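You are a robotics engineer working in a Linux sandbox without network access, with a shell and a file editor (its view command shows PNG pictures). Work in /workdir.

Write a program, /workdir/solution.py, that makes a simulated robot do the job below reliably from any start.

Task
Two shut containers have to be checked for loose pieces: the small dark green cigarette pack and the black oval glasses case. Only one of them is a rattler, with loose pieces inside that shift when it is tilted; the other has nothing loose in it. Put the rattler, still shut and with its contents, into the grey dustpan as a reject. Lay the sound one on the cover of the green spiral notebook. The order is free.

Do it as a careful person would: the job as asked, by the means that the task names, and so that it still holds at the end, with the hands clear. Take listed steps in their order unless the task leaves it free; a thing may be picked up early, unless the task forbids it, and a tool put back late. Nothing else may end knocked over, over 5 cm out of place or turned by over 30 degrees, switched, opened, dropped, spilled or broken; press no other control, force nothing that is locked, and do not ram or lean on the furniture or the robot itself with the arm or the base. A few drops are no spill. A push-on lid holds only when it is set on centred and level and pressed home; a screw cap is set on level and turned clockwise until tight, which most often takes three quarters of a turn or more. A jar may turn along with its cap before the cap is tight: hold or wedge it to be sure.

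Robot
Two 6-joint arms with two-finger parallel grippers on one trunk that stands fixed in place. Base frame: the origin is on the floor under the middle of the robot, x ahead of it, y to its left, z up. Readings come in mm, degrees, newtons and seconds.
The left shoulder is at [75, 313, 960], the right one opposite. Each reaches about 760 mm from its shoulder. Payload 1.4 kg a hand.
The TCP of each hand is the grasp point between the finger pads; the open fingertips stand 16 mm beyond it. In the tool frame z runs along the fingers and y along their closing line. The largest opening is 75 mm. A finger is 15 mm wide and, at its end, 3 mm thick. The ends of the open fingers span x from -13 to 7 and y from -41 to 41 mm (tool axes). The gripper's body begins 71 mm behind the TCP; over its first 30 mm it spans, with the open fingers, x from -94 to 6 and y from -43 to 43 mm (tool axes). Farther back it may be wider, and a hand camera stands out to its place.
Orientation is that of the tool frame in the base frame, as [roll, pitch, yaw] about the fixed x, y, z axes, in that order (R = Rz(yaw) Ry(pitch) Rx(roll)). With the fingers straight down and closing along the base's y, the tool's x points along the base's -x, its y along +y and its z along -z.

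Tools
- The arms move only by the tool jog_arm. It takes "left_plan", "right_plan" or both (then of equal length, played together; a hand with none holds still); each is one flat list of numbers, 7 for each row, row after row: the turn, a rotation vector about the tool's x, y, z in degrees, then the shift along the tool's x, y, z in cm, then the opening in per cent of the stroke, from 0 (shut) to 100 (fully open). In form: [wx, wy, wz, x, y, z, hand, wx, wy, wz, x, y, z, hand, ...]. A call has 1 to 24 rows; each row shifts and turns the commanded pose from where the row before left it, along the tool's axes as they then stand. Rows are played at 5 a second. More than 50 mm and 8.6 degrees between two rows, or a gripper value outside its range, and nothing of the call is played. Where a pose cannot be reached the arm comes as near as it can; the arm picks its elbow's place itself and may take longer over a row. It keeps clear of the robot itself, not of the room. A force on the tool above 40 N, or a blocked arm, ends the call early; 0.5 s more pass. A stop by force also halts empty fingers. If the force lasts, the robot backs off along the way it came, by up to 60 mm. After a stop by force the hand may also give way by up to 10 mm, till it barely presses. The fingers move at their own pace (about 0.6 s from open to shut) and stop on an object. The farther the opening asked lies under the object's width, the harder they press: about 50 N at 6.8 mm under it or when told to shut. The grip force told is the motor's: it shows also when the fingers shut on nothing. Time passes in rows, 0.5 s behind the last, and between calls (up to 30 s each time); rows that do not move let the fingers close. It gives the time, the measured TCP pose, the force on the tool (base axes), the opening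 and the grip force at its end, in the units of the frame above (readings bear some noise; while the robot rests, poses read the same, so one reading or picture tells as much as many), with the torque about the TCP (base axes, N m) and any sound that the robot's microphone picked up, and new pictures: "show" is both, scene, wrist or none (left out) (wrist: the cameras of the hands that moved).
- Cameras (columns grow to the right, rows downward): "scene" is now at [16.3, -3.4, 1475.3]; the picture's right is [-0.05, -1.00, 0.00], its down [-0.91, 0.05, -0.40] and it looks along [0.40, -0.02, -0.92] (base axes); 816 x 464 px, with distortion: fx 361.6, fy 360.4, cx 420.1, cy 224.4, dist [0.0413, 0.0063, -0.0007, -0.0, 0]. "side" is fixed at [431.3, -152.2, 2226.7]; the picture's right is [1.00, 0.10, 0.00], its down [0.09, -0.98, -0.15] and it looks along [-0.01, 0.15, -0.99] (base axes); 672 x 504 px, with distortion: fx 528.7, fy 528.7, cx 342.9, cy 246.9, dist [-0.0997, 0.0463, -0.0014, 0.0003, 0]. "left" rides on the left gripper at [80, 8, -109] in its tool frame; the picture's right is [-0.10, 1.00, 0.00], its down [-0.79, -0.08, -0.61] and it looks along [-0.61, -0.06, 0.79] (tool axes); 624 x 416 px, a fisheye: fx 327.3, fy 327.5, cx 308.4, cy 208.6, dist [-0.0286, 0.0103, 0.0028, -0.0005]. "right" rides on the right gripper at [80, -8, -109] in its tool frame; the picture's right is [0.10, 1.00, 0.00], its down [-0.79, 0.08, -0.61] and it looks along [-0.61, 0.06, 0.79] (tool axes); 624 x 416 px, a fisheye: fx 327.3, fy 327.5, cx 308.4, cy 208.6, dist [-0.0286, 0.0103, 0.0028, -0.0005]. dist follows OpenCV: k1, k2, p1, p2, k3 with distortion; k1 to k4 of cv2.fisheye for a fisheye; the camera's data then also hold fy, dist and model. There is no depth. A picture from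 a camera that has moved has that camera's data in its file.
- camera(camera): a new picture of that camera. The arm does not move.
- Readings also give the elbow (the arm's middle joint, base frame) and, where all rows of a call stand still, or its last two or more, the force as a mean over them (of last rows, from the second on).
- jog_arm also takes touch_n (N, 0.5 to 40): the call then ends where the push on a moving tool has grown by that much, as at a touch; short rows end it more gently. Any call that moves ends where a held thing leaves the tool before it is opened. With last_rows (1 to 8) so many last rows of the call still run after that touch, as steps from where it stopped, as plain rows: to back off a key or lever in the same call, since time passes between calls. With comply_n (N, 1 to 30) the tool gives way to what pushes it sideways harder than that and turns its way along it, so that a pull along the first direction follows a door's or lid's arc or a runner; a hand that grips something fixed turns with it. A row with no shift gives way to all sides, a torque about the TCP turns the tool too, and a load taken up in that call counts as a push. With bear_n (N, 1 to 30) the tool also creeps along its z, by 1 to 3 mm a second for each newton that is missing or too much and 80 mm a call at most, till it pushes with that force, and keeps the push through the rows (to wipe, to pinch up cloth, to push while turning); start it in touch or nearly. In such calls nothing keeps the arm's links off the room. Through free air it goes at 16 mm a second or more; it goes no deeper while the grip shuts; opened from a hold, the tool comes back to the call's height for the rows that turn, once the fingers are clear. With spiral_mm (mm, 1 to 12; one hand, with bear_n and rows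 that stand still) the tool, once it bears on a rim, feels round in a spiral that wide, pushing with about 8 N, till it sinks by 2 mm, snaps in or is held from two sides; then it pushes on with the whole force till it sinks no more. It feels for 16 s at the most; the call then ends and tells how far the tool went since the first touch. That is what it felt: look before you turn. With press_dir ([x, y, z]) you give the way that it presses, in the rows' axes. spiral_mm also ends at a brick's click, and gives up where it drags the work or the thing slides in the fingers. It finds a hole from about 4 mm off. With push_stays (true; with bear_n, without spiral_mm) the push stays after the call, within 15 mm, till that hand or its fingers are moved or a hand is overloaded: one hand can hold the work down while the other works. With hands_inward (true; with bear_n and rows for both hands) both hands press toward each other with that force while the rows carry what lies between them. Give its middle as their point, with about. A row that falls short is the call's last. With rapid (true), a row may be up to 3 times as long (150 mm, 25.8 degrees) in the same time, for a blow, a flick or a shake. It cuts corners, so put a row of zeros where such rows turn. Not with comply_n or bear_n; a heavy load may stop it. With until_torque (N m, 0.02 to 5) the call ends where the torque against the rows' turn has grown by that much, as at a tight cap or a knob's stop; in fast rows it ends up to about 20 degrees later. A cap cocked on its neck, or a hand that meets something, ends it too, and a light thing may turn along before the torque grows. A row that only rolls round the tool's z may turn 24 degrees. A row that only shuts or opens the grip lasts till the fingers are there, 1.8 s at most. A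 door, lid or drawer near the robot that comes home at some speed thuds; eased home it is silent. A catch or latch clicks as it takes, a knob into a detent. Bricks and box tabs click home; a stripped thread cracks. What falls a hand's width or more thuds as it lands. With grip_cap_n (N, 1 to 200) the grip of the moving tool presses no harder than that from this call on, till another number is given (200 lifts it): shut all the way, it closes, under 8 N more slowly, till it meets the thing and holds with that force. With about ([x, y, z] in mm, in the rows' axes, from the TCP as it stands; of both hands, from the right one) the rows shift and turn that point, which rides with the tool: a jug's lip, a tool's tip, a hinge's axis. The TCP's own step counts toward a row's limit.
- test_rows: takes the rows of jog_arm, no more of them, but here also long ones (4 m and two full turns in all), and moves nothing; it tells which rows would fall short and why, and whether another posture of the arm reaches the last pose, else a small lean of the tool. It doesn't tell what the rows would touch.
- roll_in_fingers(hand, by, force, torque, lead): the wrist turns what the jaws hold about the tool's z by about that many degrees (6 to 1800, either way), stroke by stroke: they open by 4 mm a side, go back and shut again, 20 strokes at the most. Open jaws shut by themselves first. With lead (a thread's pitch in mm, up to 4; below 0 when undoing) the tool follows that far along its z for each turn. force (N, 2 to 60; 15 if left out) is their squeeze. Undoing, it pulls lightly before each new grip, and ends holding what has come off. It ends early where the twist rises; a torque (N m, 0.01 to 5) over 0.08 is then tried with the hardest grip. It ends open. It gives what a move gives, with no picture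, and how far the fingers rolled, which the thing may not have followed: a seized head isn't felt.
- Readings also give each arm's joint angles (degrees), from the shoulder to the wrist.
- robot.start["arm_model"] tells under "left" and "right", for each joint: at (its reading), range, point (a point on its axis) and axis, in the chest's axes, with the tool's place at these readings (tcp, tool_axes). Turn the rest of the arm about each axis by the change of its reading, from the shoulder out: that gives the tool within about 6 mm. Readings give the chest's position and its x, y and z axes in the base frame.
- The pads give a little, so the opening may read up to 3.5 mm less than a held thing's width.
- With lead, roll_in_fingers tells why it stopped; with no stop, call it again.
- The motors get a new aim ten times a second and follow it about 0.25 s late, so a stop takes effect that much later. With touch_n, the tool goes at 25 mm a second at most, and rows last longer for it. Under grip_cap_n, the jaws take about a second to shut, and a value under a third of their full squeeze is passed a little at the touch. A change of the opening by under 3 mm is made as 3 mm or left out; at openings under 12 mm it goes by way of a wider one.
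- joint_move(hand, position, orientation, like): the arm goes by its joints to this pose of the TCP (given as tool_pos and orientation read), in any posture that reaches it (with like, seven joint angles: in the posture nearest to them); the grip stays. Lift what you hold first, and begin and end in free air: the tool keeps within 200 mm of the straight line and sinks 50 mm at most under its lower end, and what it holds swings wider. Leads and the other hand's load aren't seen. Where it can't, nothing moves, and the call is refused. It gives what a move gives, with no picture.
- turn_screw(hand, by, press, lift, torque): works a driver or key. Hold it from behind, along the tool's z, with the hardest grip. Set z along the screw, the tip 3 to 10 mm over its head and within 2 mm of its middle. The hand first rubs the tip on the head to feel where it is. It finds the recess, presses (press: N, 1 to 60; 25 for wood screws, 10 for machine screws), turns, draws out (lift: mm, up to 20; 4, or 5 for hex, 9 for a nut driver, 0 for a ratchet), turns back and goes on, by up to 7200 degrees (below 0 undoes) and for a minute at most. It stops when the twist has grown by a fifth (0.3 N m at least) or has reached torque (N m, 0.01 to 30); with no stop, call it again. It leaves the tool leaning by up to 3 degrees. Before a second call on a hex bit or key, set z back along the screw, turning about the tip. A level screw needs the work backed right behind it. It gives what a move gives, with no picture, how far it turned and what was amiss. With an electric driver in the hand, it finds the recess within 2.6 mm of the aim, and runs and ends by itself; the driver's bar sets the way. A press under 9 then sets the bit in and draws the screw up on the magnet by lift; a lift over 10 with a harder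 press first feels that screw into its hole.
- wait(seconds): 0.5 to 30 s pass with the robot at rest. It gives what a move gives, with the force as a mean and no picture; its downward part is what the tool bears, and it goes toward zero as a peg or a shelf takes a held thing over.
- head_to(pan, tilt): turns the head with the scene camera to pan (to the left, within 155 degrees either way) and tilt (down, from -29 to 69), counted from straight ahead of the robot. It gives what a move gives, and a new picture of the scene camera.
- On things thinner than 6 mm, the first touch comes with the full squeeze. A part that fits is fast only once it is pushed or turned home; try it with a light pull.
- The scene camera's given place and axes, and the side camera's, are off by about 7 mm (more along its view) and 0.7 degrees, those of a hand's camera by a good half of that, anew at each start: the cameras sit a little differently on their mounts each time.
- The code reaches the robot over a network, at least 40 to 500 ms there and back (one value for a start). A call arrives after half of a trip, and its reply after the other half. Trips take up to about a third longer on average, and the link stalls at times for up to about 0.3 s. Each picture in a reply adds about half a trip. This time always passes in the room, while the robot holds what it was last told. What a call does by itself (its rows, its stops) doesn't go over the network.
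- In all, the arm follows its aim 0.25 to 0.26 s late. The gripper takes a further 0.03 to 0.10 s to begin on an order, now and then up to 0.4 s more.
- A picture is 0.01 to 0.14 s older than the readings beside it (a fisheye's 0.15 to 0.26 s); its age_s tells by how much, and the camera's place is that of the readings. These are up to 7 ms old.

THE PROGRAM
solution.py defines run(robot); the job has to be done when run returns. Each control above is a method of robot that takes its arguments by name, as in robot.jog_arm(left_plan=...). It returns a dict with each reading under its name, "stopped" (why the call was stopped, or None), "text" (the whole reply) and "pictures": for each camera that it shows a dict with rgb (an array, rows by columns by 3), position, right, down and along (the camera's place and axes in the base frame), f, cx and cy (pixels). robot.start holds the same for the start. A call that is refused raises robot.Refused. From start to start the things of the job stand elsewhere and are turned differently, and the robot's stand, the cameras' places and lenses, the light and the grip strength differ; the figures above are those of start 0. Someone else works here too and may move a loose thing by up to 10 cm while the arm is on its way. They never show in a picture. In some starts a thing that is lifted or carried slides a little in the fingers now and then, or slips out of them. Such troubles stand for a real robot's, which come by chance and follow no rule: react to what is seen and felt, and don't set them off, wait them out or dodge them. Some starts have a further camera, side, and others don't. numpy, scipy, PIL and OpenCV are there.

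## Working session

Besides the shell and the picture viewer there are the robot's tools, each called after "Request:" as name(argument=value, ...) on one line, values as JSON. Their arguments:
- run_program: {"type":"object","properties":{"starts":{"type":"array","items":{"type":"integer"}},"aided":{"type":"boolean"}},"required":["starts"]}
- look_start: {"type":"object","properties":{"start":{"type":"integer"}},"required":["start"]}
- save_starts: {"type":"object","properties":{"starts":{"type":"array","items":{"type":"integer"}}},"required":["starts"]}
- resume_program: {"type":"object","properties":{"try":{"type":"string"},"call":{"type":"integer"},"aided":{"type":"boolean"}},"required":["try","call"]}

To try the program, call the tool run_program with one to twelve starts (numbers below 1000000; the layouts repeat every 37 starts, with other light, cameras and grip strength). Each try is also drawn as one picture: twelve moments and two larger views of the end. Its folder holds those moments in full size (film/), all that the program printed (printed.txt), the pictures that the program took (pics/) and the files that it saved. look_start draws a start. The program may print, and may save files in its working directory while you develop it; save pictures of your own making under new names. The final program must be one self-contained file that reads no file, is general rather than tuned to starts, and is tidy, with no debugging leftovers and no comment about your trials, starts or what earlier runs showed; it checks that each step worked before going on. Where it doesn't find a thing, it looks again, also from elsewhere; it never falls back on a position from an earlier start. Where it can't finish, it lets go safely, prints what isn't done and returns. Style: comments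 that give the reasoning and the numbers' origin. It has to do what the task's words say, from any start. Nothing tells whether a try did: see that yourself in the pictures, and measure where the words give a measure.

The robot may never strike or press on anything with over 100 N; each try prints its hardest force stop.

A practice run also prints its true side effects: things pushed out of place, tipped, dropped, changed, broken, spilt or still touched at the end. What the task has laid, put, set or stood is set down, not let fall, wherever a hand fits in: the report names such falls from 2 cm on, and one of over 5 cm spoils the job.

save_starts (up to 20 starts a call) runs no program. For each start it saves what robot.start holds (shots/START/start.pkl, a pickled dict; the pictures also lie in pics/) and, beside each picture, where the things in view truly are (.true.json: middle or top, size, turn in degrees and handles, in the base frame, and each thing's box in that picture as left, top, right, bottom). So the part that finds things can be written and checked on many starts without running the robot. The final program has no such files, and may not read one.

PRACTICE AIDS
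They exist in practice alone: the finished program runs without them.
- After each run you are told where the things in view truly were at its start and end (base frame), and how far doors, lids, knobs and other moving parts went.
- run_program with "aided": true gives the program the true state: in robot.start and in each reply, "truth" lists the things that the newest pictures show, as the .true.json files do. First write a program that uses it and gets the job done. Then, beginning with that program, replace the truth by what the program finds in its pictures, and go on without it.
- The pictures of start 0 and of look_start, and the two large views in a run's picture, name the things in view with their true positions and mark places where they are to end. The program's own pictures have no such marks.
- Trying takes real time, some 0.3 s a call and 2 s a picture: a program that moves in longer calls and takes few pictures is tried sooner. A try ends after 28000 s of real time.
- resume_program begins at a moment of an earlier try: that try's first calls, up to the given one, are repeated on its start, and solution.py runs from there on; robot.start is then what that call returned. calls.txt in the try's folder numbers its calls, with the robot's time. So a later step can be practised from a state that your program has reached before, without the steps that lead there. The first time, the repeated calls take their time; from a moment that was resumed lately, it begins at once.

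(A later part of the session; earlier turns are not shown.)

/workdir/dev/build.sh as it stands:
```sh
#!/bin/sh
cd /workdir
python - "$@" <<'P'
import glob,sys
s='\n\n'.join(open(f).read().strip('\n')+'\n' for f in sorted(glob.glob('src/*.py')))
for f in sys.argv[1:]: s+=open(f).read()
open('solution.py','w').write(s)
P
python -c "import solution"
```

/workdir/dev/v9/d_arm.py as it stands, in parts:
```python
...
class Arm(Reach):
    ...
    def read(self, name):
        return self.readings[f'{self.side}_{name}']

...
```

Request:
run_program(starts=[1295,1296,1297,1298,1299,1300,1301,1302,1303,1306,1307,1308], aided=true)

```text
start 1295: the program ran to its end; ended at 278 s after 151 calls; force stops 0; side effects: none; picture: runs/069_start1295/film.png
truly, at the start (base frame, mm): cigarette pack middle [619.0, 269.0, 753.0], turned -146.0 degrees; dustpan middle [423.0, -243.0, 775.0], turned 80.0 degrees; glasses case middle [372.0, 119.0, 763.0], turned -6.0 degrees; notebook middle [658.0, 85.0, 749.0], turned -7.0 degrees
truly, at the end (base frame, mm): cigarette pack middle [426.0, -200.0, 757.0], turned -113.0 degrees; dustpan middle [423.0, -243.0, 775.0], turned 80.0 degrees; glasses case middle [655.0, 89.0, 776.0], turned -11.0 degrees; notebook middle [658.0, 85.0, 749.0], turned -7.0 degrees
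truly, parts that move: cigarette pack lid turns from 0 (shut) to 150 (open) degrees: -0 at the start, -0 to -0 on the way, -0 at the end; cover of the yellow paperback book turns from 0 (shut) to 180 (open) degrees: -0 at the start, -0 to -0 on the way, -0 at the end; front half of the yellow paperback book turns from 0 (shut) to 180 (open) degrees: -0 at the start, -0 to -0 on the way, -0 at the end; cover of the blue paperback book turns from 0 (shut) to 180 (open) degrees: -0 at the start, -0 to -0 on the way, -0 at the end; front half of the blue paperback book turns from 0 (shut) to 180 (open) degrees: -0 at the start, -0 to -0 on the way, -0 at the end
Looking again: the glasses case has been moved.
Tilted the glasses case: nothing was heard or felt.
Looking again: the fingers did not glide along the glasses case.
Tilted the cigarette pack: nothing was heard or felt.
No rattle was heard or felt in either; the cigarette pack is the reject by elimination.
Done: the glasses case lies on the notebook.
Done: the cigarette pack lies in the dustpan.

start 1296: the program ran to its end; ended at 185 s after 94 calls; force stops 0; side effects: none; picture: runs/069_start1296/film.png
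truly, at the start (base frame, mm): cigarette pack middle [776.0, 307.0, 753.0], turned -4.0 degrees; dustpan middle [437.0, -358.0, 775.0], turned 89.0 degrees; glasses case middle [374.0, 56.0, 763.0], turned -161.0 degrees; notebook middle [590.0, -35.0, 749.0], turned 85.0 degrees
truly, at the end (base frame, mm): cigarette pack middle [442.0, -311.0, 757.0], turned 76.0 degrees; dustpan middle [437.0, -358.0, 775.0], turned 89.0 degrees; glasses case middle [575.0, -34.0, 776.0], turned 180.0 degrees; notebook middle [590.0, -35.0, 749.0], turned 85.0 degrees; cigarette pack lid middle [402.0, -301.0, 760.0], turned to -0.0 degrees (shut 0.0, open 150.0)
truly, parts that move: cigarette pack lid turns from 0 (shut) to 150 (open) degrees: -0 at the start, -0 to -0 on the way, -0 at the end; cover of the white paperback book turns from 0 (shut) to 180 (open) degrees: -0 at the start, -0 to -0 on the way, -0 at the end; front half of the white paperback book turns from 0 (shut) to 180 (open) degrees: -0 at the start, -0 to -0 on the way, -0 at the end; cover of the pale pink paperback book turns from 0 (shut) to 180 (open) degrees: -0 at the start, -0 to -0 on the way, -0 at the end; front half of the pale pink paperback book turns from 0 (shut) to 180 (open) degrees: -0 at the start, -0 to -0 on the way, -0 at the end; cover of the black paperback book turns from 0 (shut) to 180 (open) degrees: -0 at the start, -0 to -0 on the way, -0 at the end; front half of the black paperback book turns from 0 (shut) to 180 (open) degrees: -0 at the start, -0 to -0 on the way, -0 at the end; cover of the yellow paperback book turns from 0 (shut) to 180 (open) degrees: -0 at the start, -0 to -0 on the way, -0 at the end
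Tilted the glasses case: nothing was heard or felt.
Tilted the cigarette pack: nothing was heard or felt.
No rattle was heard or felt in either; the cigarette pack is the reject by elimination.
Done: the glasses case lies on the notebook.
Done: the cigarette pack lies in the dustpan.

start 1297: the program ran to its end; ended at 202 s after 97 calls; force stops 0; side effects: none; picture: runs/069_start1297/film.png
truly, at the start (base frame, mm): cigarette pack middle [764.0, 179.0, 753.0], turned 44.0 degrees; dustpan middle [378.0, -444.0, 775.0], turned 103.0 degrees; glasses case middle [444.0, 170.0, 763.0], turned -158.0 degrees; notebook middle [530.0, 20.0, 749.0], turned 90.0 degrees; cover of the yellow paperback book middle [648.0, -162.0, 775.0], turned to -0.0 degrees (shut 0.0, open 180.0); front half of the yellow paperback book middle [648.0, -162.0, 772.0], turned to -0.0 degrees (shut 0.0, open 180.0); yellow paperback book middle [648.0, -162.0, 765.0], turned -94.0 degrees; cover of the blue paperback book middle [650.0, -165.0, 760.0], turned to -0.0 degrees (shut 0.0, open 180.0); front half of the blue paperback book middle [650.0, -165.0, 756.0], turned to -0.0 degrees (shut 0.0, open 180.0); blue paperback book middle [650.0, -165.0, 747.0], turned -86.0 degrees
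truly, at the end (base frame, mm): cigarette pack middle [372.0, -399.0, 757.0], turned 90.0 degrees; dustpan middle [378.0, -444.0, 775.0], turned 103.0 degrees; glasses case middle [534.0, 26.0, 776.0], turned -180.0 degrees; notebook middle [530.0, 20.0, 749.0], turned 90.0 degrees; cigarette pack lid middle [330.0, -399.0, 760.0], turned to -0.0 degrees (shut 0.0, open 150.0)
truly, parts that move: cover of the yellow paperback book turns from 0 (shut) to 180 (open) degrees: -0 at the start, -0 to -0 on the way, -0 at the end; front half of the yellow paperback book turns from 0 (shut) to 180 (open) degrees: -0 at the start, -0 to -0 on the way, -0 at the end; cover of the blue paperback book turns from 0 (shut) to 180 (open) degrees: -0 at the start, -0 to -0 on the way, -0 at the end; front half of the blue paperback book turns from 0 (shut) to 180 (open) degrees: -0 at the start, -0 to -0 on the way, -0 at the end; cigarette pack lid turns from 0 (shut) to 150 (open) degrees: -0 at the start, -0 to -0 on the way, -0 at the end; cover of the white paperback book turns from 0 (shut) to 180 (open) degrees: -0 at the start, -0 to -0 on the way, -0 at the end; front half of the white paperback book turns from 0 (shut) to 180 (open) degrees: -0 at the start, -0 to -0 on the way, -0 at the end; cover of the pale pink paperback book turns from 0 (shut) to 180 (open) degrees: -0 at the start, -0 to -0 on the way, -0 at the end
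Tilted the glasses case: nothing was heard or felt.
Tilted the cigarette pack: nothing was heard or felt.
No rattle was heard or felt in either; the cigarette pack is the reject by elimination.
Done: the glasses case lies on the notebook.
Done: the cigarette pack lies in the dustpan.

start 1298: the program ran to its end; ended at 243 s after 107 calls; force stops 0; side effects: none; picture: runs/069_start1298/film.png
truly, at the start (base frame, mm): cigarette pack middle [749.0, 244.0, 753.0], turned 74.0 degrees; dustpan middle [430.0, -159.0, 775.0], turned -83.0 degrees; glasses case middle [355.0, 244.0, 763.0], turned 90.0 degrees; notebook middle [580.0, 120.0, 749.0], turned 90.0 degrees
truly, at the end (base frame, mm): cigarette pack middle [434.0, -213.0, 757.0], turned -67.0 degrees; dustpan middle [430.0, -159.0, 775.0], turned -83.0 degrees; glasses case middle [559.0, 117.0, 776.0], turned 180.0 degrees; notebook middle [580.0, 120.0, 749.0], turned 90.0 degrees
truly, parts that move: cigarette pack lid turns from 0 (shut) to 150 (open) degrees: -0 at the start, -0 to -0 on the way, -0 at the end; cover of the yellow paperback book turns from 0 (shut) to 180 (open) degrees: -0 at the start, -0 to -0 on the way, -0 at the end; front half of the yellow paperback book turns from 0 (shut) to 180 (open) degrees: -0 at the start, -0 to -0 on the way, -0 at the end; cover of the blue paperback book turns from 0 (shut) to 180 (open) degrees: -0 at the start, -0 to -0 on the way, -0 at the end; front half of the blue paperback book turns from 0 (shut) to 180 (open) degrees: -0 at the start, -0 to -0 on the way, -0 at the end; cover of the white paperback book turns from 0 (shut) to 180 (open) degrees: -0 at the start, -0 to -0 on the way, -0 at the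 end; front half of the white paperback book turns from 0 (shut) to 180 (open) degrees: -0 at the start, -0 to -0 on the way, -0 at the end
Looking again: the glasses case has been moved.
Tilted the glasses case: nothing was heard or felt.
Tilted the cigarette pack: nothing was heard or felt.
No rattle was heard or felt in either; the cigarette pack is the reject by elimination.
Done: the glasses case lies on the notebook.
Done: the cigarette pack lies in the dustpan.

start 1299: the program ran to its end; ended at 162 s after 88 calls; force stops 0; side effects: none; picture: runs/069_start1299/film.png
truly, at the start (base frame, mm): cigarette pack middle [605.0, 359.0, 753.0], turned 8.0 degrees; dustpan middle [423.0, -318.0, 775.0], turned 90.0 degrees; glasses case middle [423.0, 198.0, 763.0], turned 177.0 degrees; notebook middle [530.0, 70.0, 749.0], turned 90.0 degrees; cigarette pack lid middle [599.0, 400.0, 756.0], turned to -0.0 degrees (shut 0.0, open 150.0); cover of the yellow paperback book middle [648.0, -112.0, 775.0], turned to -0.0 degrees (shut 0.0, open 180.0); front half of the yellow paperback book middle [648.0, -112.0, 772.0], turned to -0.0 degrees (shut 0.0, open 180.0)
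truly, at the end (base frame, mm): cigarette pack middle [422.0, -277.0, 757.0], turned -101.0 degrees; dustpan middle [423.0, -318.0, 775.0], turned 90.0 degrees; glasses case middle [524.0, 80.0, 776.0], turned -179.0 degrees; notebook middle [530.0, 70.0, 749.0], turned 90.0 degrees
truly, parts that move: cigarette pack lid turns from 0 (shut) to 150 (open) degrees: -0 at the start, -0 to -0 on the way, -0 at the end; cover of the yellow paperback book turns from 0 (shut) to 180 (open) degrees: -0 at the start, -0 to -0 on the way, -0 at the end; front half of the yellow paperback book turns from 0 (shut) to 180 (open) degrees: -0 at the start, -0 to -0 on the way, -0 at the end; cover of the pale pink paperback book turns from 0 (shut) to 180 (open) degrees: -0 at the start, -0 to -0 on the way, -0 at the end; front half of the pale pink paperback book turns from 0 (shut) to 180 (open) degrees: -0 at the start, -0 to -0 on the way, -0 at the end; cover of the white paperback book turns from 0 (shut) to 180 (open) degrees: -0 at the start, -0 to -0 on the way, -0 at the end; front half of the white paperback book turns from 0 (shut) to 180 (open) degrees: -0 at the start, -0 to -0 on the way, -0 at the end; cover of the black paperback book turns from 0 (shut) to 180 (open) degrees: -0 at the start, -0 to -0 on the way, -0 at the end
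Tilted the glasses case: nothing was heard or felt.
Tilted the cigarette pack: nothing was heard or felt.
No rattle was heard or felt in either; the cigarette pack is the reject by elimination.
Done: the glasses case lies on the notebook.
Done: the cigarette pack lies in the dustpan.

start 1300: the program ran to its end; ended at 187 s after 113 calls; force stops 0; side effects: none; picture: runs/069_start1300/film.png
truly, at the start (base frame, mm): cigarette pack middle [613.0, 287.0, 753.0], turned -107.0 degrees; dustpan middle [423.0, -318.0, 775.0], turned 90.0 degrees; glasses case middle [321.0, 196.0, 763.0], turned -15.0 degrees; notebook middle [530.0, 70.0, 749.0], turned 90.0 degrees; cover of the yellow paperback book middle [648.0, -112.0, 775.0], turned to -0.0 degrees (shut 0.0, open 180.0); front half of the yellow paperback book middle [648.0, -112.0, 772.0], turned to -0.0 degrees (shut 0.0, open 180.0); yellow paperback book middle [648.0, -112.0, 765.0], turned -94.0 degrees; cover of the blue paperback book middle [650.0, -115.0, 760.0], turned to -0.0 degrees (shut 0.0, open 180.0)
truly, at the end (base frame, mm): cigarette pack middle [416.0, -263.0, 757.0], turned -103.0 degrees; dustpan middle [423.0, -318.0, 775.0], turned 90.0 degrees; glasses case middle [523.0, 83.0, 776.0], turned -4.0 degrees; notebook middle [530.0, 70.0, 749.0], turned 90.0 degrees
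truly, parts that move: cover of the yellow paperback book turns from 0 (shut) to 180 (open) degrees: -0 at the start, -0 to -0 on the way, -0 at the end; front half of the yellow paperback book turns from 0 (shut) to 180 (open) degrees: -0 at the start, -0 to -0 on the way, -0 at the end; cover of the blue paperback book turns from 0 (shut) to 180 (open) degrees: -0 at the start, -0 to -0 on the way, -0 at the end; cigarette pack lid turns from 0 (shut) to 150 (open) degrees: -0 at the start, -0 to -0 on the way, -0 at the end; front half of the blue paperback book turns from 0 (shut) to 180 (open) degrees: -0 at the start, -0 to -0 on the way, -0 at the end; cover of the pale pink paperback book turns from 0 (shut) to 180 (open) degrees: -0 at the start, -0 to -0 on the way, -0 at the end; front half of the pale pink paperback book turns from 0 (shut) to 180 (open) degrees: -0 at the start, -0 to -0 on the way, -0 at the end; cover of the white paperback book turns from 0 (shut) to 180 (open) degrees: -0 at the start, -0 to -0 on the way, -0 at the end
Looking again: the glasses case has been moved.
Tilted the glasses case: nothing was heard or felt.
Tilted the cigarette pack: nothing was heard or felt.
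No rattle was heard or felt in either; the cigarette pack is the reject by elimination.
Done: the glasses case lies on the notebook.
Done: the cigarette pack lies in the dustpan.

start 1301: the program ran to its end; ended at 178 s after 89 calls; force stops 0; side effects: none; picture: runs/069_start1301/film.png
truly, at the start (base frame, mm): cigarette pack middle [637.0, 470.0, 753.0], turned 130.0 degrees; dustpan middle [406.0, -320.0, 775.0], turned 85.0 degrees; glasses case middle [347.0, 321.0, 763.0], turned -93.0 degrees; notebook middle [623.0, 89.0, 749.0], turned -108.0 degrees
truly, at the end (base frame, mm): cigarette pack middle [417.0, -271.0, 757.0], turned 70.0 degrees; dustpan middle [406.0, -320.0, 775.0], turned 85.0 degrees; glasses case middle [609.0, 98.0, 776.0], turned -20.0 degrees; notebook middle [623.0, 89.0, 749.0], turned -108.0 degrees
truly, parts that move: cigarette pack lid turns from 0 (shut) to 150 (open) degrees: -0 at the start, -0 to -0 on the way, -0 at the end; cover of the yellow paperback book turns from 0 (shut) to 180 (open) degrees: -0 at the start, -0 to -0 on the way, -0 at the end; front half of the yellow paperback book turns from 0 (shut) to 180 (open) degrees: -0 at the start, -0 to -0 on the way, -0 at the end; cover of the blue paperback book turns from 0 (shut) to 180 (open) degrees: -0 at the start, -0 to -0 on the way, -0 at the end; front half of the blue paperback book turns from 0 (shut) to 180 (open) degrees: -0 at the start, -0 to -0 on the way, -0 at the end; cover of the pale pink paperback book turns from 0 (shut) to 180 (open) degrees: -0 at the start, -0 to -0 on the way, -0 at the end; front half of the pale pink paperback book turns from 0 (shut) to 180 (open) degrees: -0 at the start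, -0 to -0 on the way, -0 at the end; cover of the black paperback book turns from 0 (shut) to 180 (open) degrees: -0 at the start, -0 to -0 on the way, -0 at the end
Looking again: the glasses case has been moved.
Tilted the glasses case: nothing was heard or felt.
Tilted the cigarette pack: nothing was heard or felt.
No rattle was heard or felt in either; the cigarette pack is the reject by elimination.
Done: the glasses case lies on the notebook.
Done: the cigarette pack lies in the dustpan.

start 1302: the program ran to its end; ended at 199 s after 103 calls; force stops 0; side effects: none; picture: runs/069_start1302/film.png
truly, at the start (base frame, mm): cigarette pack middle [673.0, 261.0, 753.0], turned -12.0 degrees; dustpan middle [423.0, -368.0, 775.0], turned 90.0 degrees; glasses case middle [320.0, 246.0, 763.0], turned -37.0 degrees; notebook middle [568.0, 15.0, 749.0], turned -88.0 degrees
truly, at the end (base frame, mm): cigarette pack middle [425.0, -316.0, 757.0], turned -106.0 degrees; dustpan middle [423.0, -368.0, 775.0], turned 90.0 degrees; glasses case middle [540.0, 15.0, 776.0], turned -1.0 degrees; notebook middle [568.0, 15.0, 749.0], turned -88.0 degrees
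truly, parts that move: cigarette pack lid turns from 0 (shut) to 150 (open) degrees: -0 at the start, -0 to -0 on the way, -0 at the end; cover of the white paperback book turns from 0 (shut) to 180 (open) degrees: -0 at the start, -0 to -0 on the way, -0 at the end; front half of the white paperback book turns from 0 (shut) to 180 (open) degrees: -0 at the start, -0 to -0 on the way, -0 at the end; cover of the pale pink paperback book turns from 0 (shut) to 180 (open) degrees: -0 at the start, -0 to -0 on the way, -0 at the end; front half of the pale pink paperback book turns from 0 (shut) to 180 (open) degrees: -0 at the start, -0 to -0 on the way, -0 at the end; cover of the yellow paperback book turns from 0 (shut) to 180 (open) degrees: -0 at the start, -0 to -0 on the way, -0 at the end; front half of the yellow paperback book turns from 0 (shut) to 180 (open) degrees: -0 at the start, -0 to -0 on the way, -0 at the end; cover of the blue paperback book turns from 0 (shut) to 180 (open) degrees: -0 at the start, -0 to -0 on the way, -0 at the end
Looking again: left arm: the glasses case is no longer in the fingers.
Tilted the glasses case: nothing was heard or felt.
Tilted the cigarette pack: nothing was heard or felt.
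No rattle was heard or felt in either; the cigarette pack is the reject by elimination.
Done: the glasses case lies on the notebook.
Done: the cigarette pack lies in the dustpan.

start 1303: the program ran to its end; ended at 215 s after 96 calls; force stops 0; side effects: none; picture: runs/069_start1303/film.png
truly, at the start (base frame, mm): cigarette pack middle [710.0, 407.0, 753.0], turned -135.0 degrees; dustpan middle [378.0, -343.0, 775.0], turned 88.0 degrees; glasses case middle [318.0, 340.0, 763.0], turned -83.0 degrees; notebook middle [498.0, 77.0, 749.0], turned 82.0 degrees; cover of the yellow paperback book middle [648.0, -112.0, 775.0], turned to -0.0 degrees (shut 0.0, open 180.0); front half of the yellow paperback book middle [648.0, -112.0, 772.0], turned to -0.0 degrees (shut 0.0, open 180.0); yellow paperback book middle [648.0, -112.0, 765.0], turned -94.0 degrees
truly, at the end (base frame, mm): cigarette pack middle [373.0, -302.0, 757.0], turned -107.0 degrees; dustpan middle [378.0, -343.0, 775.0], turned 88.0 degrees; glasses case middle [475.0, 81.0, 776.0], turned 178.0 degrees; notebook middle [498.0, 77.0, 749.0], turned 82.0 degrees; cigarette pack lid middle [413.0, -315.0, 760.0], turned to -0.0 degrees (shut 0.0, open 150.0)
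truly, parts that move: cover of the yellow paperback book turns from 0 (shut) to 180 (open) degrees: -0 at the start, -0 to -0 on the way, -0 at the end; front half of the yellow paperback book turns from 0 (shut) to 180 (open) degrees: -0 at the start, -0 to -0 on the way, -0 at the end; cigarette pack lid turns from 0 (shut) to 150 (open) degrees: -0 at the start, -0 to 0.4 on the way, -0 at the end; cover of the white paperback book turns from 0 (shut) to 180 (open) degrees: -0 at the start, -0 to -0 on the way, -0 at the end; front half of the white paperback book turns from 0 (shut) to 180 (open) degrees: -0 at the start, -0 to -0 on the way, -0 at the end; cover of the pale pink paperback book turns from 0 (shut) to 180 (open) degrees: -0 at the start, -0 to -0 on the way, -0 at the end; front half of the pale pink paperback book turns from 0 (shut) to 180 (open) degrees: -0 at the start, -0 to -0 on the way, -0 at the end; cover of the black paperback book turns from 0 (shut) to 180 (open) degrees: -0 at the start, -0 to -0 on the way, -0 at the end
Tilted the glasses case: nothing was heard or felt.
Tilted the cigarette pack: nothing was heard or felt.
No rattle was heard or felt in either; the cigarette pack is the reject by elimination.
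Done: the glasses case lies on the notebook.
Done: the cigarette pack lies in the dustpan.

start 1306: the program ran to its end; ended at 104 s after 55 calls; force stops 0; side effects: none; picture: runs/069_start1306/film.png
truly, at the start (base frame, mm): cigarette pack middle [624.0, 376.0, 753.0], turned 51.0 degrees; dustpan middle [447.0, -309.0, 775.0], turned 86.0 degrees; glasses case middle [399.0, 320.0, 763.0], turned 62.0 degrees; notebook middle [464.0, 74.0, 749.0], turned -164.0 degrees; cigarette pack lid middle [591.0, 403.0, 756.0], turned to -0.0 degrees (shut 0.0, open 150.0)
truly, at the end (base frame, mm): cigarette pack middle [446.0, -241.0, 757.0], turned 10.0 degrees; dustpan middle [447.0, -310.0, 775.0], turned 86.0 degrees; glasses case middle [471.0, 73.0, 776.0], turned -72.0 degrees; notebook middle [464.0, 74.0, 749.0], turned -164.0 degrees
truly, parts that move: cigarette pack lid turns from 0 (shut) to 150 (open) degrees: -0 at the start, -0 to -0 on the way, -0 at the end; cover of the yellow paperback book turns from 0 (shut) to 180 (open) degrees: -0 at the start, -0 to -0 on the way, -0 at the end; front half of the yellow paperback book turns from 0 (shut) to 180 (open) degrees: -0 at the start, -0 to -0 on the way, -0 at the end; cover of the blue paperback book turns from 0 (shut) to 180 (open) degrees: -0 at the start, -0 to -0 on the way, -0 at the end; front half of the blue paperback book turns from 0 (shut) to 180 (open) degrees: -0 at the start, -0 to -0 on the way, -0 at the end; cover of the pale pink paperback book turns from 0 (shut) to 180 (open) degrees: -0 at the start, -0 to -0 on the way, -0 at the end; front half of the pale pink paperback book turns from 0 (shut) to 180 (open) degrees: -0 at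 the start, -0 to -0 on the way, -0 at the end; cover of the black paperback book turns from 0 (shut) to 180 (open) degrees: -0 at the start, -0 to -0 on the way, -0 at the end
Tilted the glasses case: nothing was heard or felt.
Tilted the cigarette pack: nothing was heard or felt.
No rattle was heard or felt in either; the cigarette pack is the reject by elimination.
Done: the glasses case lies on the notebook.
Done: the cigarette pack lies in the dustpan.

start 1307: the program ran to its end; ended at 132 s after 78 calls; force stops 0; side effects: none; picture: runs/069_start1307/film.png
truly, at the start (base frame, mm): cigarette pack middle [560.0, 356.0, 753.0], turned -155.0 degrees; dustpan middle [395.0, -313.0, 775.0], turned 85.0 degrees; glasses case middle [351.0, 252.0, 763.0], turned -106.0 degrees; notebook middle [548.0, 146.0, 749.0], turned 81.0 degrees; cover of the yellow paperback book middle [648.0, -62.0, 775.0], turned to -0.0 degrees (shut 0.0, open 180.0); front half of the yellow paperback book middle [648.0, -62.0, 772.0], turned to -0.0 degrees (shut 0.0, open 180.0); yellow paperback book middle [648.0, -62.0, 765.0], turned -94.0 degrees; cover of the blue paperback book middle [650.0, -65.0, 760.0], turned to -0.0 degrees (shut 0.0, open 180.0); front half of the blue paperback book middle [650.0, -65.0, 756.0], turned to -0.0 degrees (shut 0.0, open 180.0)
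truly, at the end (base frame, mm): cigarette pack middle [395.0, -260.0, 757.0], turned -107.0 degrees; dustpan middle [395.0, -313.0, 775.0], turned 85.0 degrees; glasses case middle [553.0, 151.0, 776.0], turned 173.0 degrees; notebook middle [548.0, 146.0, 749.0], turned 81.0 degrees
truly, parts that move: cover of the yellow paperback book turns from 0 (shut) to 180 (open) degrees: -0 at the start, -0 to -0 on the way, -0 at the end; front half of the yellow paperback book turns from 0 (shut) to 180 (open) degrees: -0 at the start, -0 to -0 on the way, -0 at the end; cover of the blue paperback book turns from 0 (shut) to 180 (open) degrees: -0 at the start, -0 to -0 on the way, -0 at the end; front half of the blue paperback book turns from 0 (shut) to 180 (open) degrees: -0 at the start, -0 to -0 on the way, -0 at the end; cigarette pack lid turns from 0 (shut) to 150 (open) degrees: -0 at the start, -0 to 1 on the way, -0 at the end
Tilted the glasses case: nothing was heard or felt.
Tilted the cigarette pack: nothing was heard or felt.
No rattle was heard or felt in either; the cigarette pack is the reject by elimination.
Done: the glasses case lies on the notebook.
Done: the cigarette pack lies in the dustpan.

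start 1308: the program ran to its end; ended at 140 s after 79 calls; force stops 0; side effects: none; picture: runs/069_start1308/film.png
truly, at the start (base frame, mm): cigarette pack middle [606.0, 406.0, 753.0], turned -13.0 degrees; dustpan middle [423.0, -268.0, 775.0], turned 90.0 degrees; glasses case middle [340.0, 375.0, 763.0], turned 16.0 degrees; notebook middle [527.0, 143.0, 749.0], turned 105.0 degrees; cigarette pack lid middle [615.0, 447.0, 756.0], turned to -0.0 degrees (shut 0.0, open 150.0); cover of the yellow paperback book middle [648.0, -62.0, 775.0], turned to -0.0 degrees (shut 0.0, open 180.0); front half of the yellow paperback book middle [648.0, -62.0, 772.0], turned to -0.0 degrees (shut 0.0, open 180.0); yellow paperback book middle [648.0, -62.0, 765.0], turned -94.0 degrees
truly, at the end (base frame, mm): cigarette pack middle [419.0, -228.0, 757.0], turned -102.0 degrees; dustpan middle [423.0, -268.0, 775.0], turned 90.0 degrees; glasses case middle [524.0, 142.0, 776.0], turned 14.0 degrees; notebook middle [527.0, 143.0, 749.0], turned 106.0 degrees
truly, parts that move: cigarette pack lid turns from 0 (shut) to 150 (open) degrees: -0 at the start, -0 to -0 on the way, -0 at the end; cover of the yellow paperback book turns from 0 (shut) to 180 (open) degrees: -0 at the start, -0 to -0 on the way, -0 at the end; front half of the yellow paperback book turns from 0 (shut) to 180 (open) degrees: -0 at the start, -0 to -0 on the way, -0 at the end; cover of the blue paperback book turns from 0 (shut) to 180 (open) degrees: -0 at the start, -0 to -0 on the way, -0 at the end; front half of the blue paperback book turns from 0 (shut) to 180 (open) degrees: -0 at the start, -0 to -0 on the way, -0 at the end; cover of the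 pale pink paperback book turns from 0 (shut) to 180 (open) degrees: -0 at the start, -0 to -0 on the way, -0 at the end; front half of the pale pink paperback book turns from 0 (shut) to 180 (open) degrees: -0 at the start, -0 to -0 on the way, -0 at the end; cover of the white paperback book turns from 0 (shut) to 180 (open) degrees: -0 at the start, -0 to -0 on the way, -0 at the end
Tilted the glasses case: nothing was heard or felt.
Tilted the cigarette pack: nothing was heard or felt.
No rattle was heard or felt in either; the cigarette pack is the reject by elimination.
Done: the glasses case lies on the notebook.
Done: the cigarette pack lies in the dustpan.
```

```bash
cd /workdir && cat > dev/t63.py <<'EOF'
# what each release did: hand's rise at the feel, and the load's change
import re,glob,sys,numpy as np
for f in sorted(glob.glob(f'runs/{sys.argv[1]}_*/trace.txt')):
    L=open(f).read().split('\n'); out=[]
    for i,l in enumerate(L):
        if l=='== let_go':
            rows=[]
            for m in L[i+1:]:
                if m.startswith('=='): break
                g=re.search(r'at\[\S+ \S+ (\S+)\].* w(\S+) g\S+ T\[(\S+) (\S+) (\S+)\] y(\S+) t(\S+)',m)
                if g: rows.append(list(map(float,g.groups())))
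            r=np.array(rows)
            if len(r)>=4: out.append(f'[n{len(r)} up{r[2,0]-r[0,0]:.0f} w{r[2,1]:.0f} d{np.abs(r[:,2:5]-r[0,2:5]).max():.0f} y{np.ptp(r[:,5]):.0f} t{r[:,6].max():.0f}]')
    print(f[5:18],' '.join(out))
EOF
python dev/t63.py 069
```

```text
069_start1295 [n4 up51 w65 d1 y0 t1] [n4 up50 w65 d6 y1 t14] [n4 up56 w65 d0 y1 t1] [n4 up40 w65 d1 y1 t0] [n4 up43 w66 d0 y0 t0] [n4 up52 w66 d0 y0 t0]
069_start1296 [n4 up54 w65 d2 y0 t1] [n4 up50 w66 d0 y0 t0] [n4 up53 w66 d0 y0 t0]
069_start1297 [n4 up41 w65 d0 y1 t1] [n4 up42 w66 d0 y0 t0] [n4 up54 w66 d0 y0 t0]
069_start1298 [n4 up49 w65 d0 y0 t1] [n4 up50 w64 d1 y360 t2] [n4 up52 w66 d0 y0 t0] [n4 up51 w66 d0 y0 t0]
069_start1299 [n4 up53 w64 d1 y0 t1] [n4 up40 w64 d0 y0 t0] [n4 up56 w66 d0 y0 t0]
069_start1300 [n4 up50 w65 d0 y0 t1] [n4 up54 w64 d1 y1 t1] [n4 up44 w65 d2 y4 t1] [n4 up53 w66 d0 y0 t0] [n4 up52 w64 d0 y0 t0]
069_start1301 [n4 up47 w65 d0 y0 t1] [n4 up40 w65 d0 y0 t1] [n4 up48 w66 d0 y0 t0] [n4 up53 w66 d0 y0 t0]
069_start1302 [n4 up46 w65 d1 y0 t1] [n4 up52 w66 d0 y0 t0] [n4 up49 w66 d0 y0 t0]
069_start1303 [n4 up51 w65 d1 y0 t1] [n4 up51 w66 d0 y0 t0] [n4 up53 w66 d0 y0 t0]
069_start1306 [n4 up50 w65 d0 y0 t1] [n4 up36 w66 d0 y0 t0]
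069_start1307 [n4 up43 w64 d1 y0 t1] [n4 up46 w66 d0 y0 t0] [n4 up51 w66 d0 y0 t0]
069_start1308 [n4 up49 w64 d1 y1 t0] [n4 up53 w66 d0 y0 t0] [n4 up52 w66 d0 y0 t0]
```

```bash
cd /workdir && sh dev/build.sh && wc -l solution.py && grep -n -i -E "truth|trial|start [0-9]|debug|imwrite|open\(|pickle|layout|\brun [0-9]" solution.py | head -30; python -m pyflakes solution.py 2>/dev/null | head; python -c "import ast;ast.parse(open('solution.py').read());print('ok')"; diff -r src dev/v9 | head
```

```text
1574 solution.py
ok
```

```bash
cd /workdir && sed -n 1,140p solution.py
```

```text
"""Check two shut containers for loose pieces and sort them.

The head's camera finds the cigarette pack, the glasses case, the notebook and the dustpan by their
edges and colours. The arms sag and read some degrees wrong, so each grip is steered by the hand's own
camera and each height is felt. A container is tilted both ways and then set down at its goal; where
one arm can't reach both, it goes by way of the bare desk to the other arm. Whatever goes wrong, the
hands are cleared and the job goes on from a fresh look.

Lengths are in mm, angles in radians and places in the robot's base frame, unless a comment says
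otherwise. A pose is a 4 x 4 matrix.
"""
from dataclasses import dataclass, replace
from functools import partial

import cv2
import numpy as np
from scipy.spatial.transform import Rotation

rad = np.radians
UP = np.array([0.0, 0.0, 1.0])
DESK = 743.0        # height of the desk and of the round top beside it
ROOTS = {'left': np.array([60.0, 300.0, 960.0]), 'right': np.array([60.0, -300.0, 960.0])}     # the first joints
REACH = 770.0       # from there to the farthest place on the desk that the fingertips touch, and the head's error
MIDDLE = np.array([500.0, 60.0, DESK])      # of the area in which the two arms work
CARRY = 80.0        # height at which things are carried: low, but over the dustpan's 64 mm when the arm sags


# ---------------------------------------------------------------------------------- geometry

def turn(axis, angle):
    """Rotation matrix about the x, y or z axis (0, 1 or 2)."""
    c, s = np.cos(angle), np.sin(angle)
    i, j = (axis + 1) % 3, (axis + 2) % 3
    matrix = np.eye(3)
    matrix[i, i], matrix[i, j], matrix[j, i], matrix[j, j] = c, -s, s, c
    return matrix


def pose(place, axes):
    matrix = np.eye(4)
    matrix[:3, :3], matrix[:3, 3] = axes, place
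    return matrix


def apply(frame, points):
    return np.asarray(points, float) @ frame[:3, :3].T + frame[:3, 3]


def shifted(frame, step):
    return pose(frame[:3, 3] + step, frame[:3, :3])


def wrap(angle):
    return (angle + np.pi) % (2 * np.pi) - np.pi


def bearing(vector):
    return np.arctan2(vector[1], vector[0])


def apart(a, b):
    """Distance of two places, seen from above."""
    return float(np.hypot(a[0] - b[0], a[1] - b[1]))


def rectangle(x0, x1, half_width, z):
    """Closed loop that runs anticlockwise, seen from above."""
    return np.array([[x0, -half_width, z], [x1, -half_width, z], [x1, half_width, z],
                     [x0, half_width, z], [x0, -half_width, z]], float)


def along(line, count):
    """That many evenly spaced points on a polyline."""
    way = np.r_[0, np.cumsum(np.linalg.norm(np.diff(line, axis=0), axis=1))]
    at = np.linspace(0, way[-1], count)
    return np.stack([np.interp(at, way, line[:, k]) for k in range(line.shape[1])], axis=1)


# ------------------------------------------------------------------------------------ things

# The colour of a patch, or what an edge has more of on its left side. ANY is a step either way.
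DARK, GREEN, LIGHT, ANY = range(4)


@dataclass(frozen=True, eq=False)
class Kind:
    """Shape of a thing, measured in close pictures.

    Its x runs along its length, and its origin lies under its middle.
    """
    name: str
    size: tuple
    hull: np.ndarray = None     # points of a dark convex body, whose silhouette is looked for
    lines: tuple = ()           # (polyline, DARK / GREEN / ANY) of further edges
    patches: tuple = ()         # (x from, x to, half width, colour) of plain parts of its top
    level: float = 0.0          # height at which most of its edges lie
    two_ended: bool = False     # whether its two ends look different
    glossy: bool = False        # whether its sides can mirror the desk, so that only its top shows
    shifts: tuple = ()          # how far short of its middle it can be gripped
    widths: tuple = ()          # the least and the most that the fingers read in a square grip
    squeeze: float = 0.0        # force of the grip, in N
    stroke: float = 0.0         # the farthest that it is drawn toward the robot at a time
    blocks: tuple = ()          # (x from, x to, y from, y to, top) of boxes that a hand must keep out of
    bed: tuple = None           # (x from, x to, half width, height) of the area on which things are laid

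    def spots(self):
        """For each patch, 16 points spread over it, and its colour."""
        return [(np.array([[x, y, self.level] for x in np.linspace(x0, x1, 4) for y in np.linspace(-half, half, 4)]),
                 colour) for x0, x1, half, colour in self.patches]


def rounded_body(length, width, height, plan, section):
    """Points on a superellipsoid; the two exponents tell how square its plan and section are."""
    def power(value, exponent):
        return np.sign(value) * np.abs(value) ** (2 / exponent)
    around, up = np.meshgrid((np.arange(64) + 0.5) * np.pi / 32, np.linspace(-1.57, 1.57, 21))
    inset = width / 2 * (1 - power(np.cos(up), section))
    end = 0.62 * width - inset
    x = np.sign(np.cos(around)) * (length / 2 - 0.62 * width) + end * power(np.cos(around), plan)
    y = (width / 2 - inset) * power(np.sin(around), plan)
    return np.stack([x, y, height / 2 * (1 + power(np.sin(up), section))], axis=-1).reshape(-1, 3)


def upset(kind, order, *patches):
    """A container as it may lie after a fall: its axes in another order, and only these patches known."""
    size = tuple(kind.size[axis] for axis in order)
    return replace(kind, size=size, hull=(kind.hull - kind.size[2] / 2 * UP)[:, order] + size[2] / 2 * UP,
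                   lines=(), patches=patches, level=kind.level * size[2] / kind.size[2])


def strap_reach(x):
    """How far from the case's axis its stiff strap stands out; it arches along one side, at half height."""
    return 42 - 0.0046 * x ** 2


# A carton takes only a light grip; 15 N is still some 70 times its weight.
PACK = Kind('cigarette pack', (88, 46, 21), level=21, two_ended=True, glossy=True,
            shifts=(0, 14, -14, 26, -26), widths=(40, 51), squeeze=15, stroke=100, blocks=((-44, 44, -23, 23, 21),),
            patches=((-6, 38, 17, GREEN), (-37, -17, 15, LIGHT)),
            hull=np.vstack([rectangle(-43.8, 43.8, 23, 0), rectangle(-43.8, 43.8, 23, 20.5)]),
```

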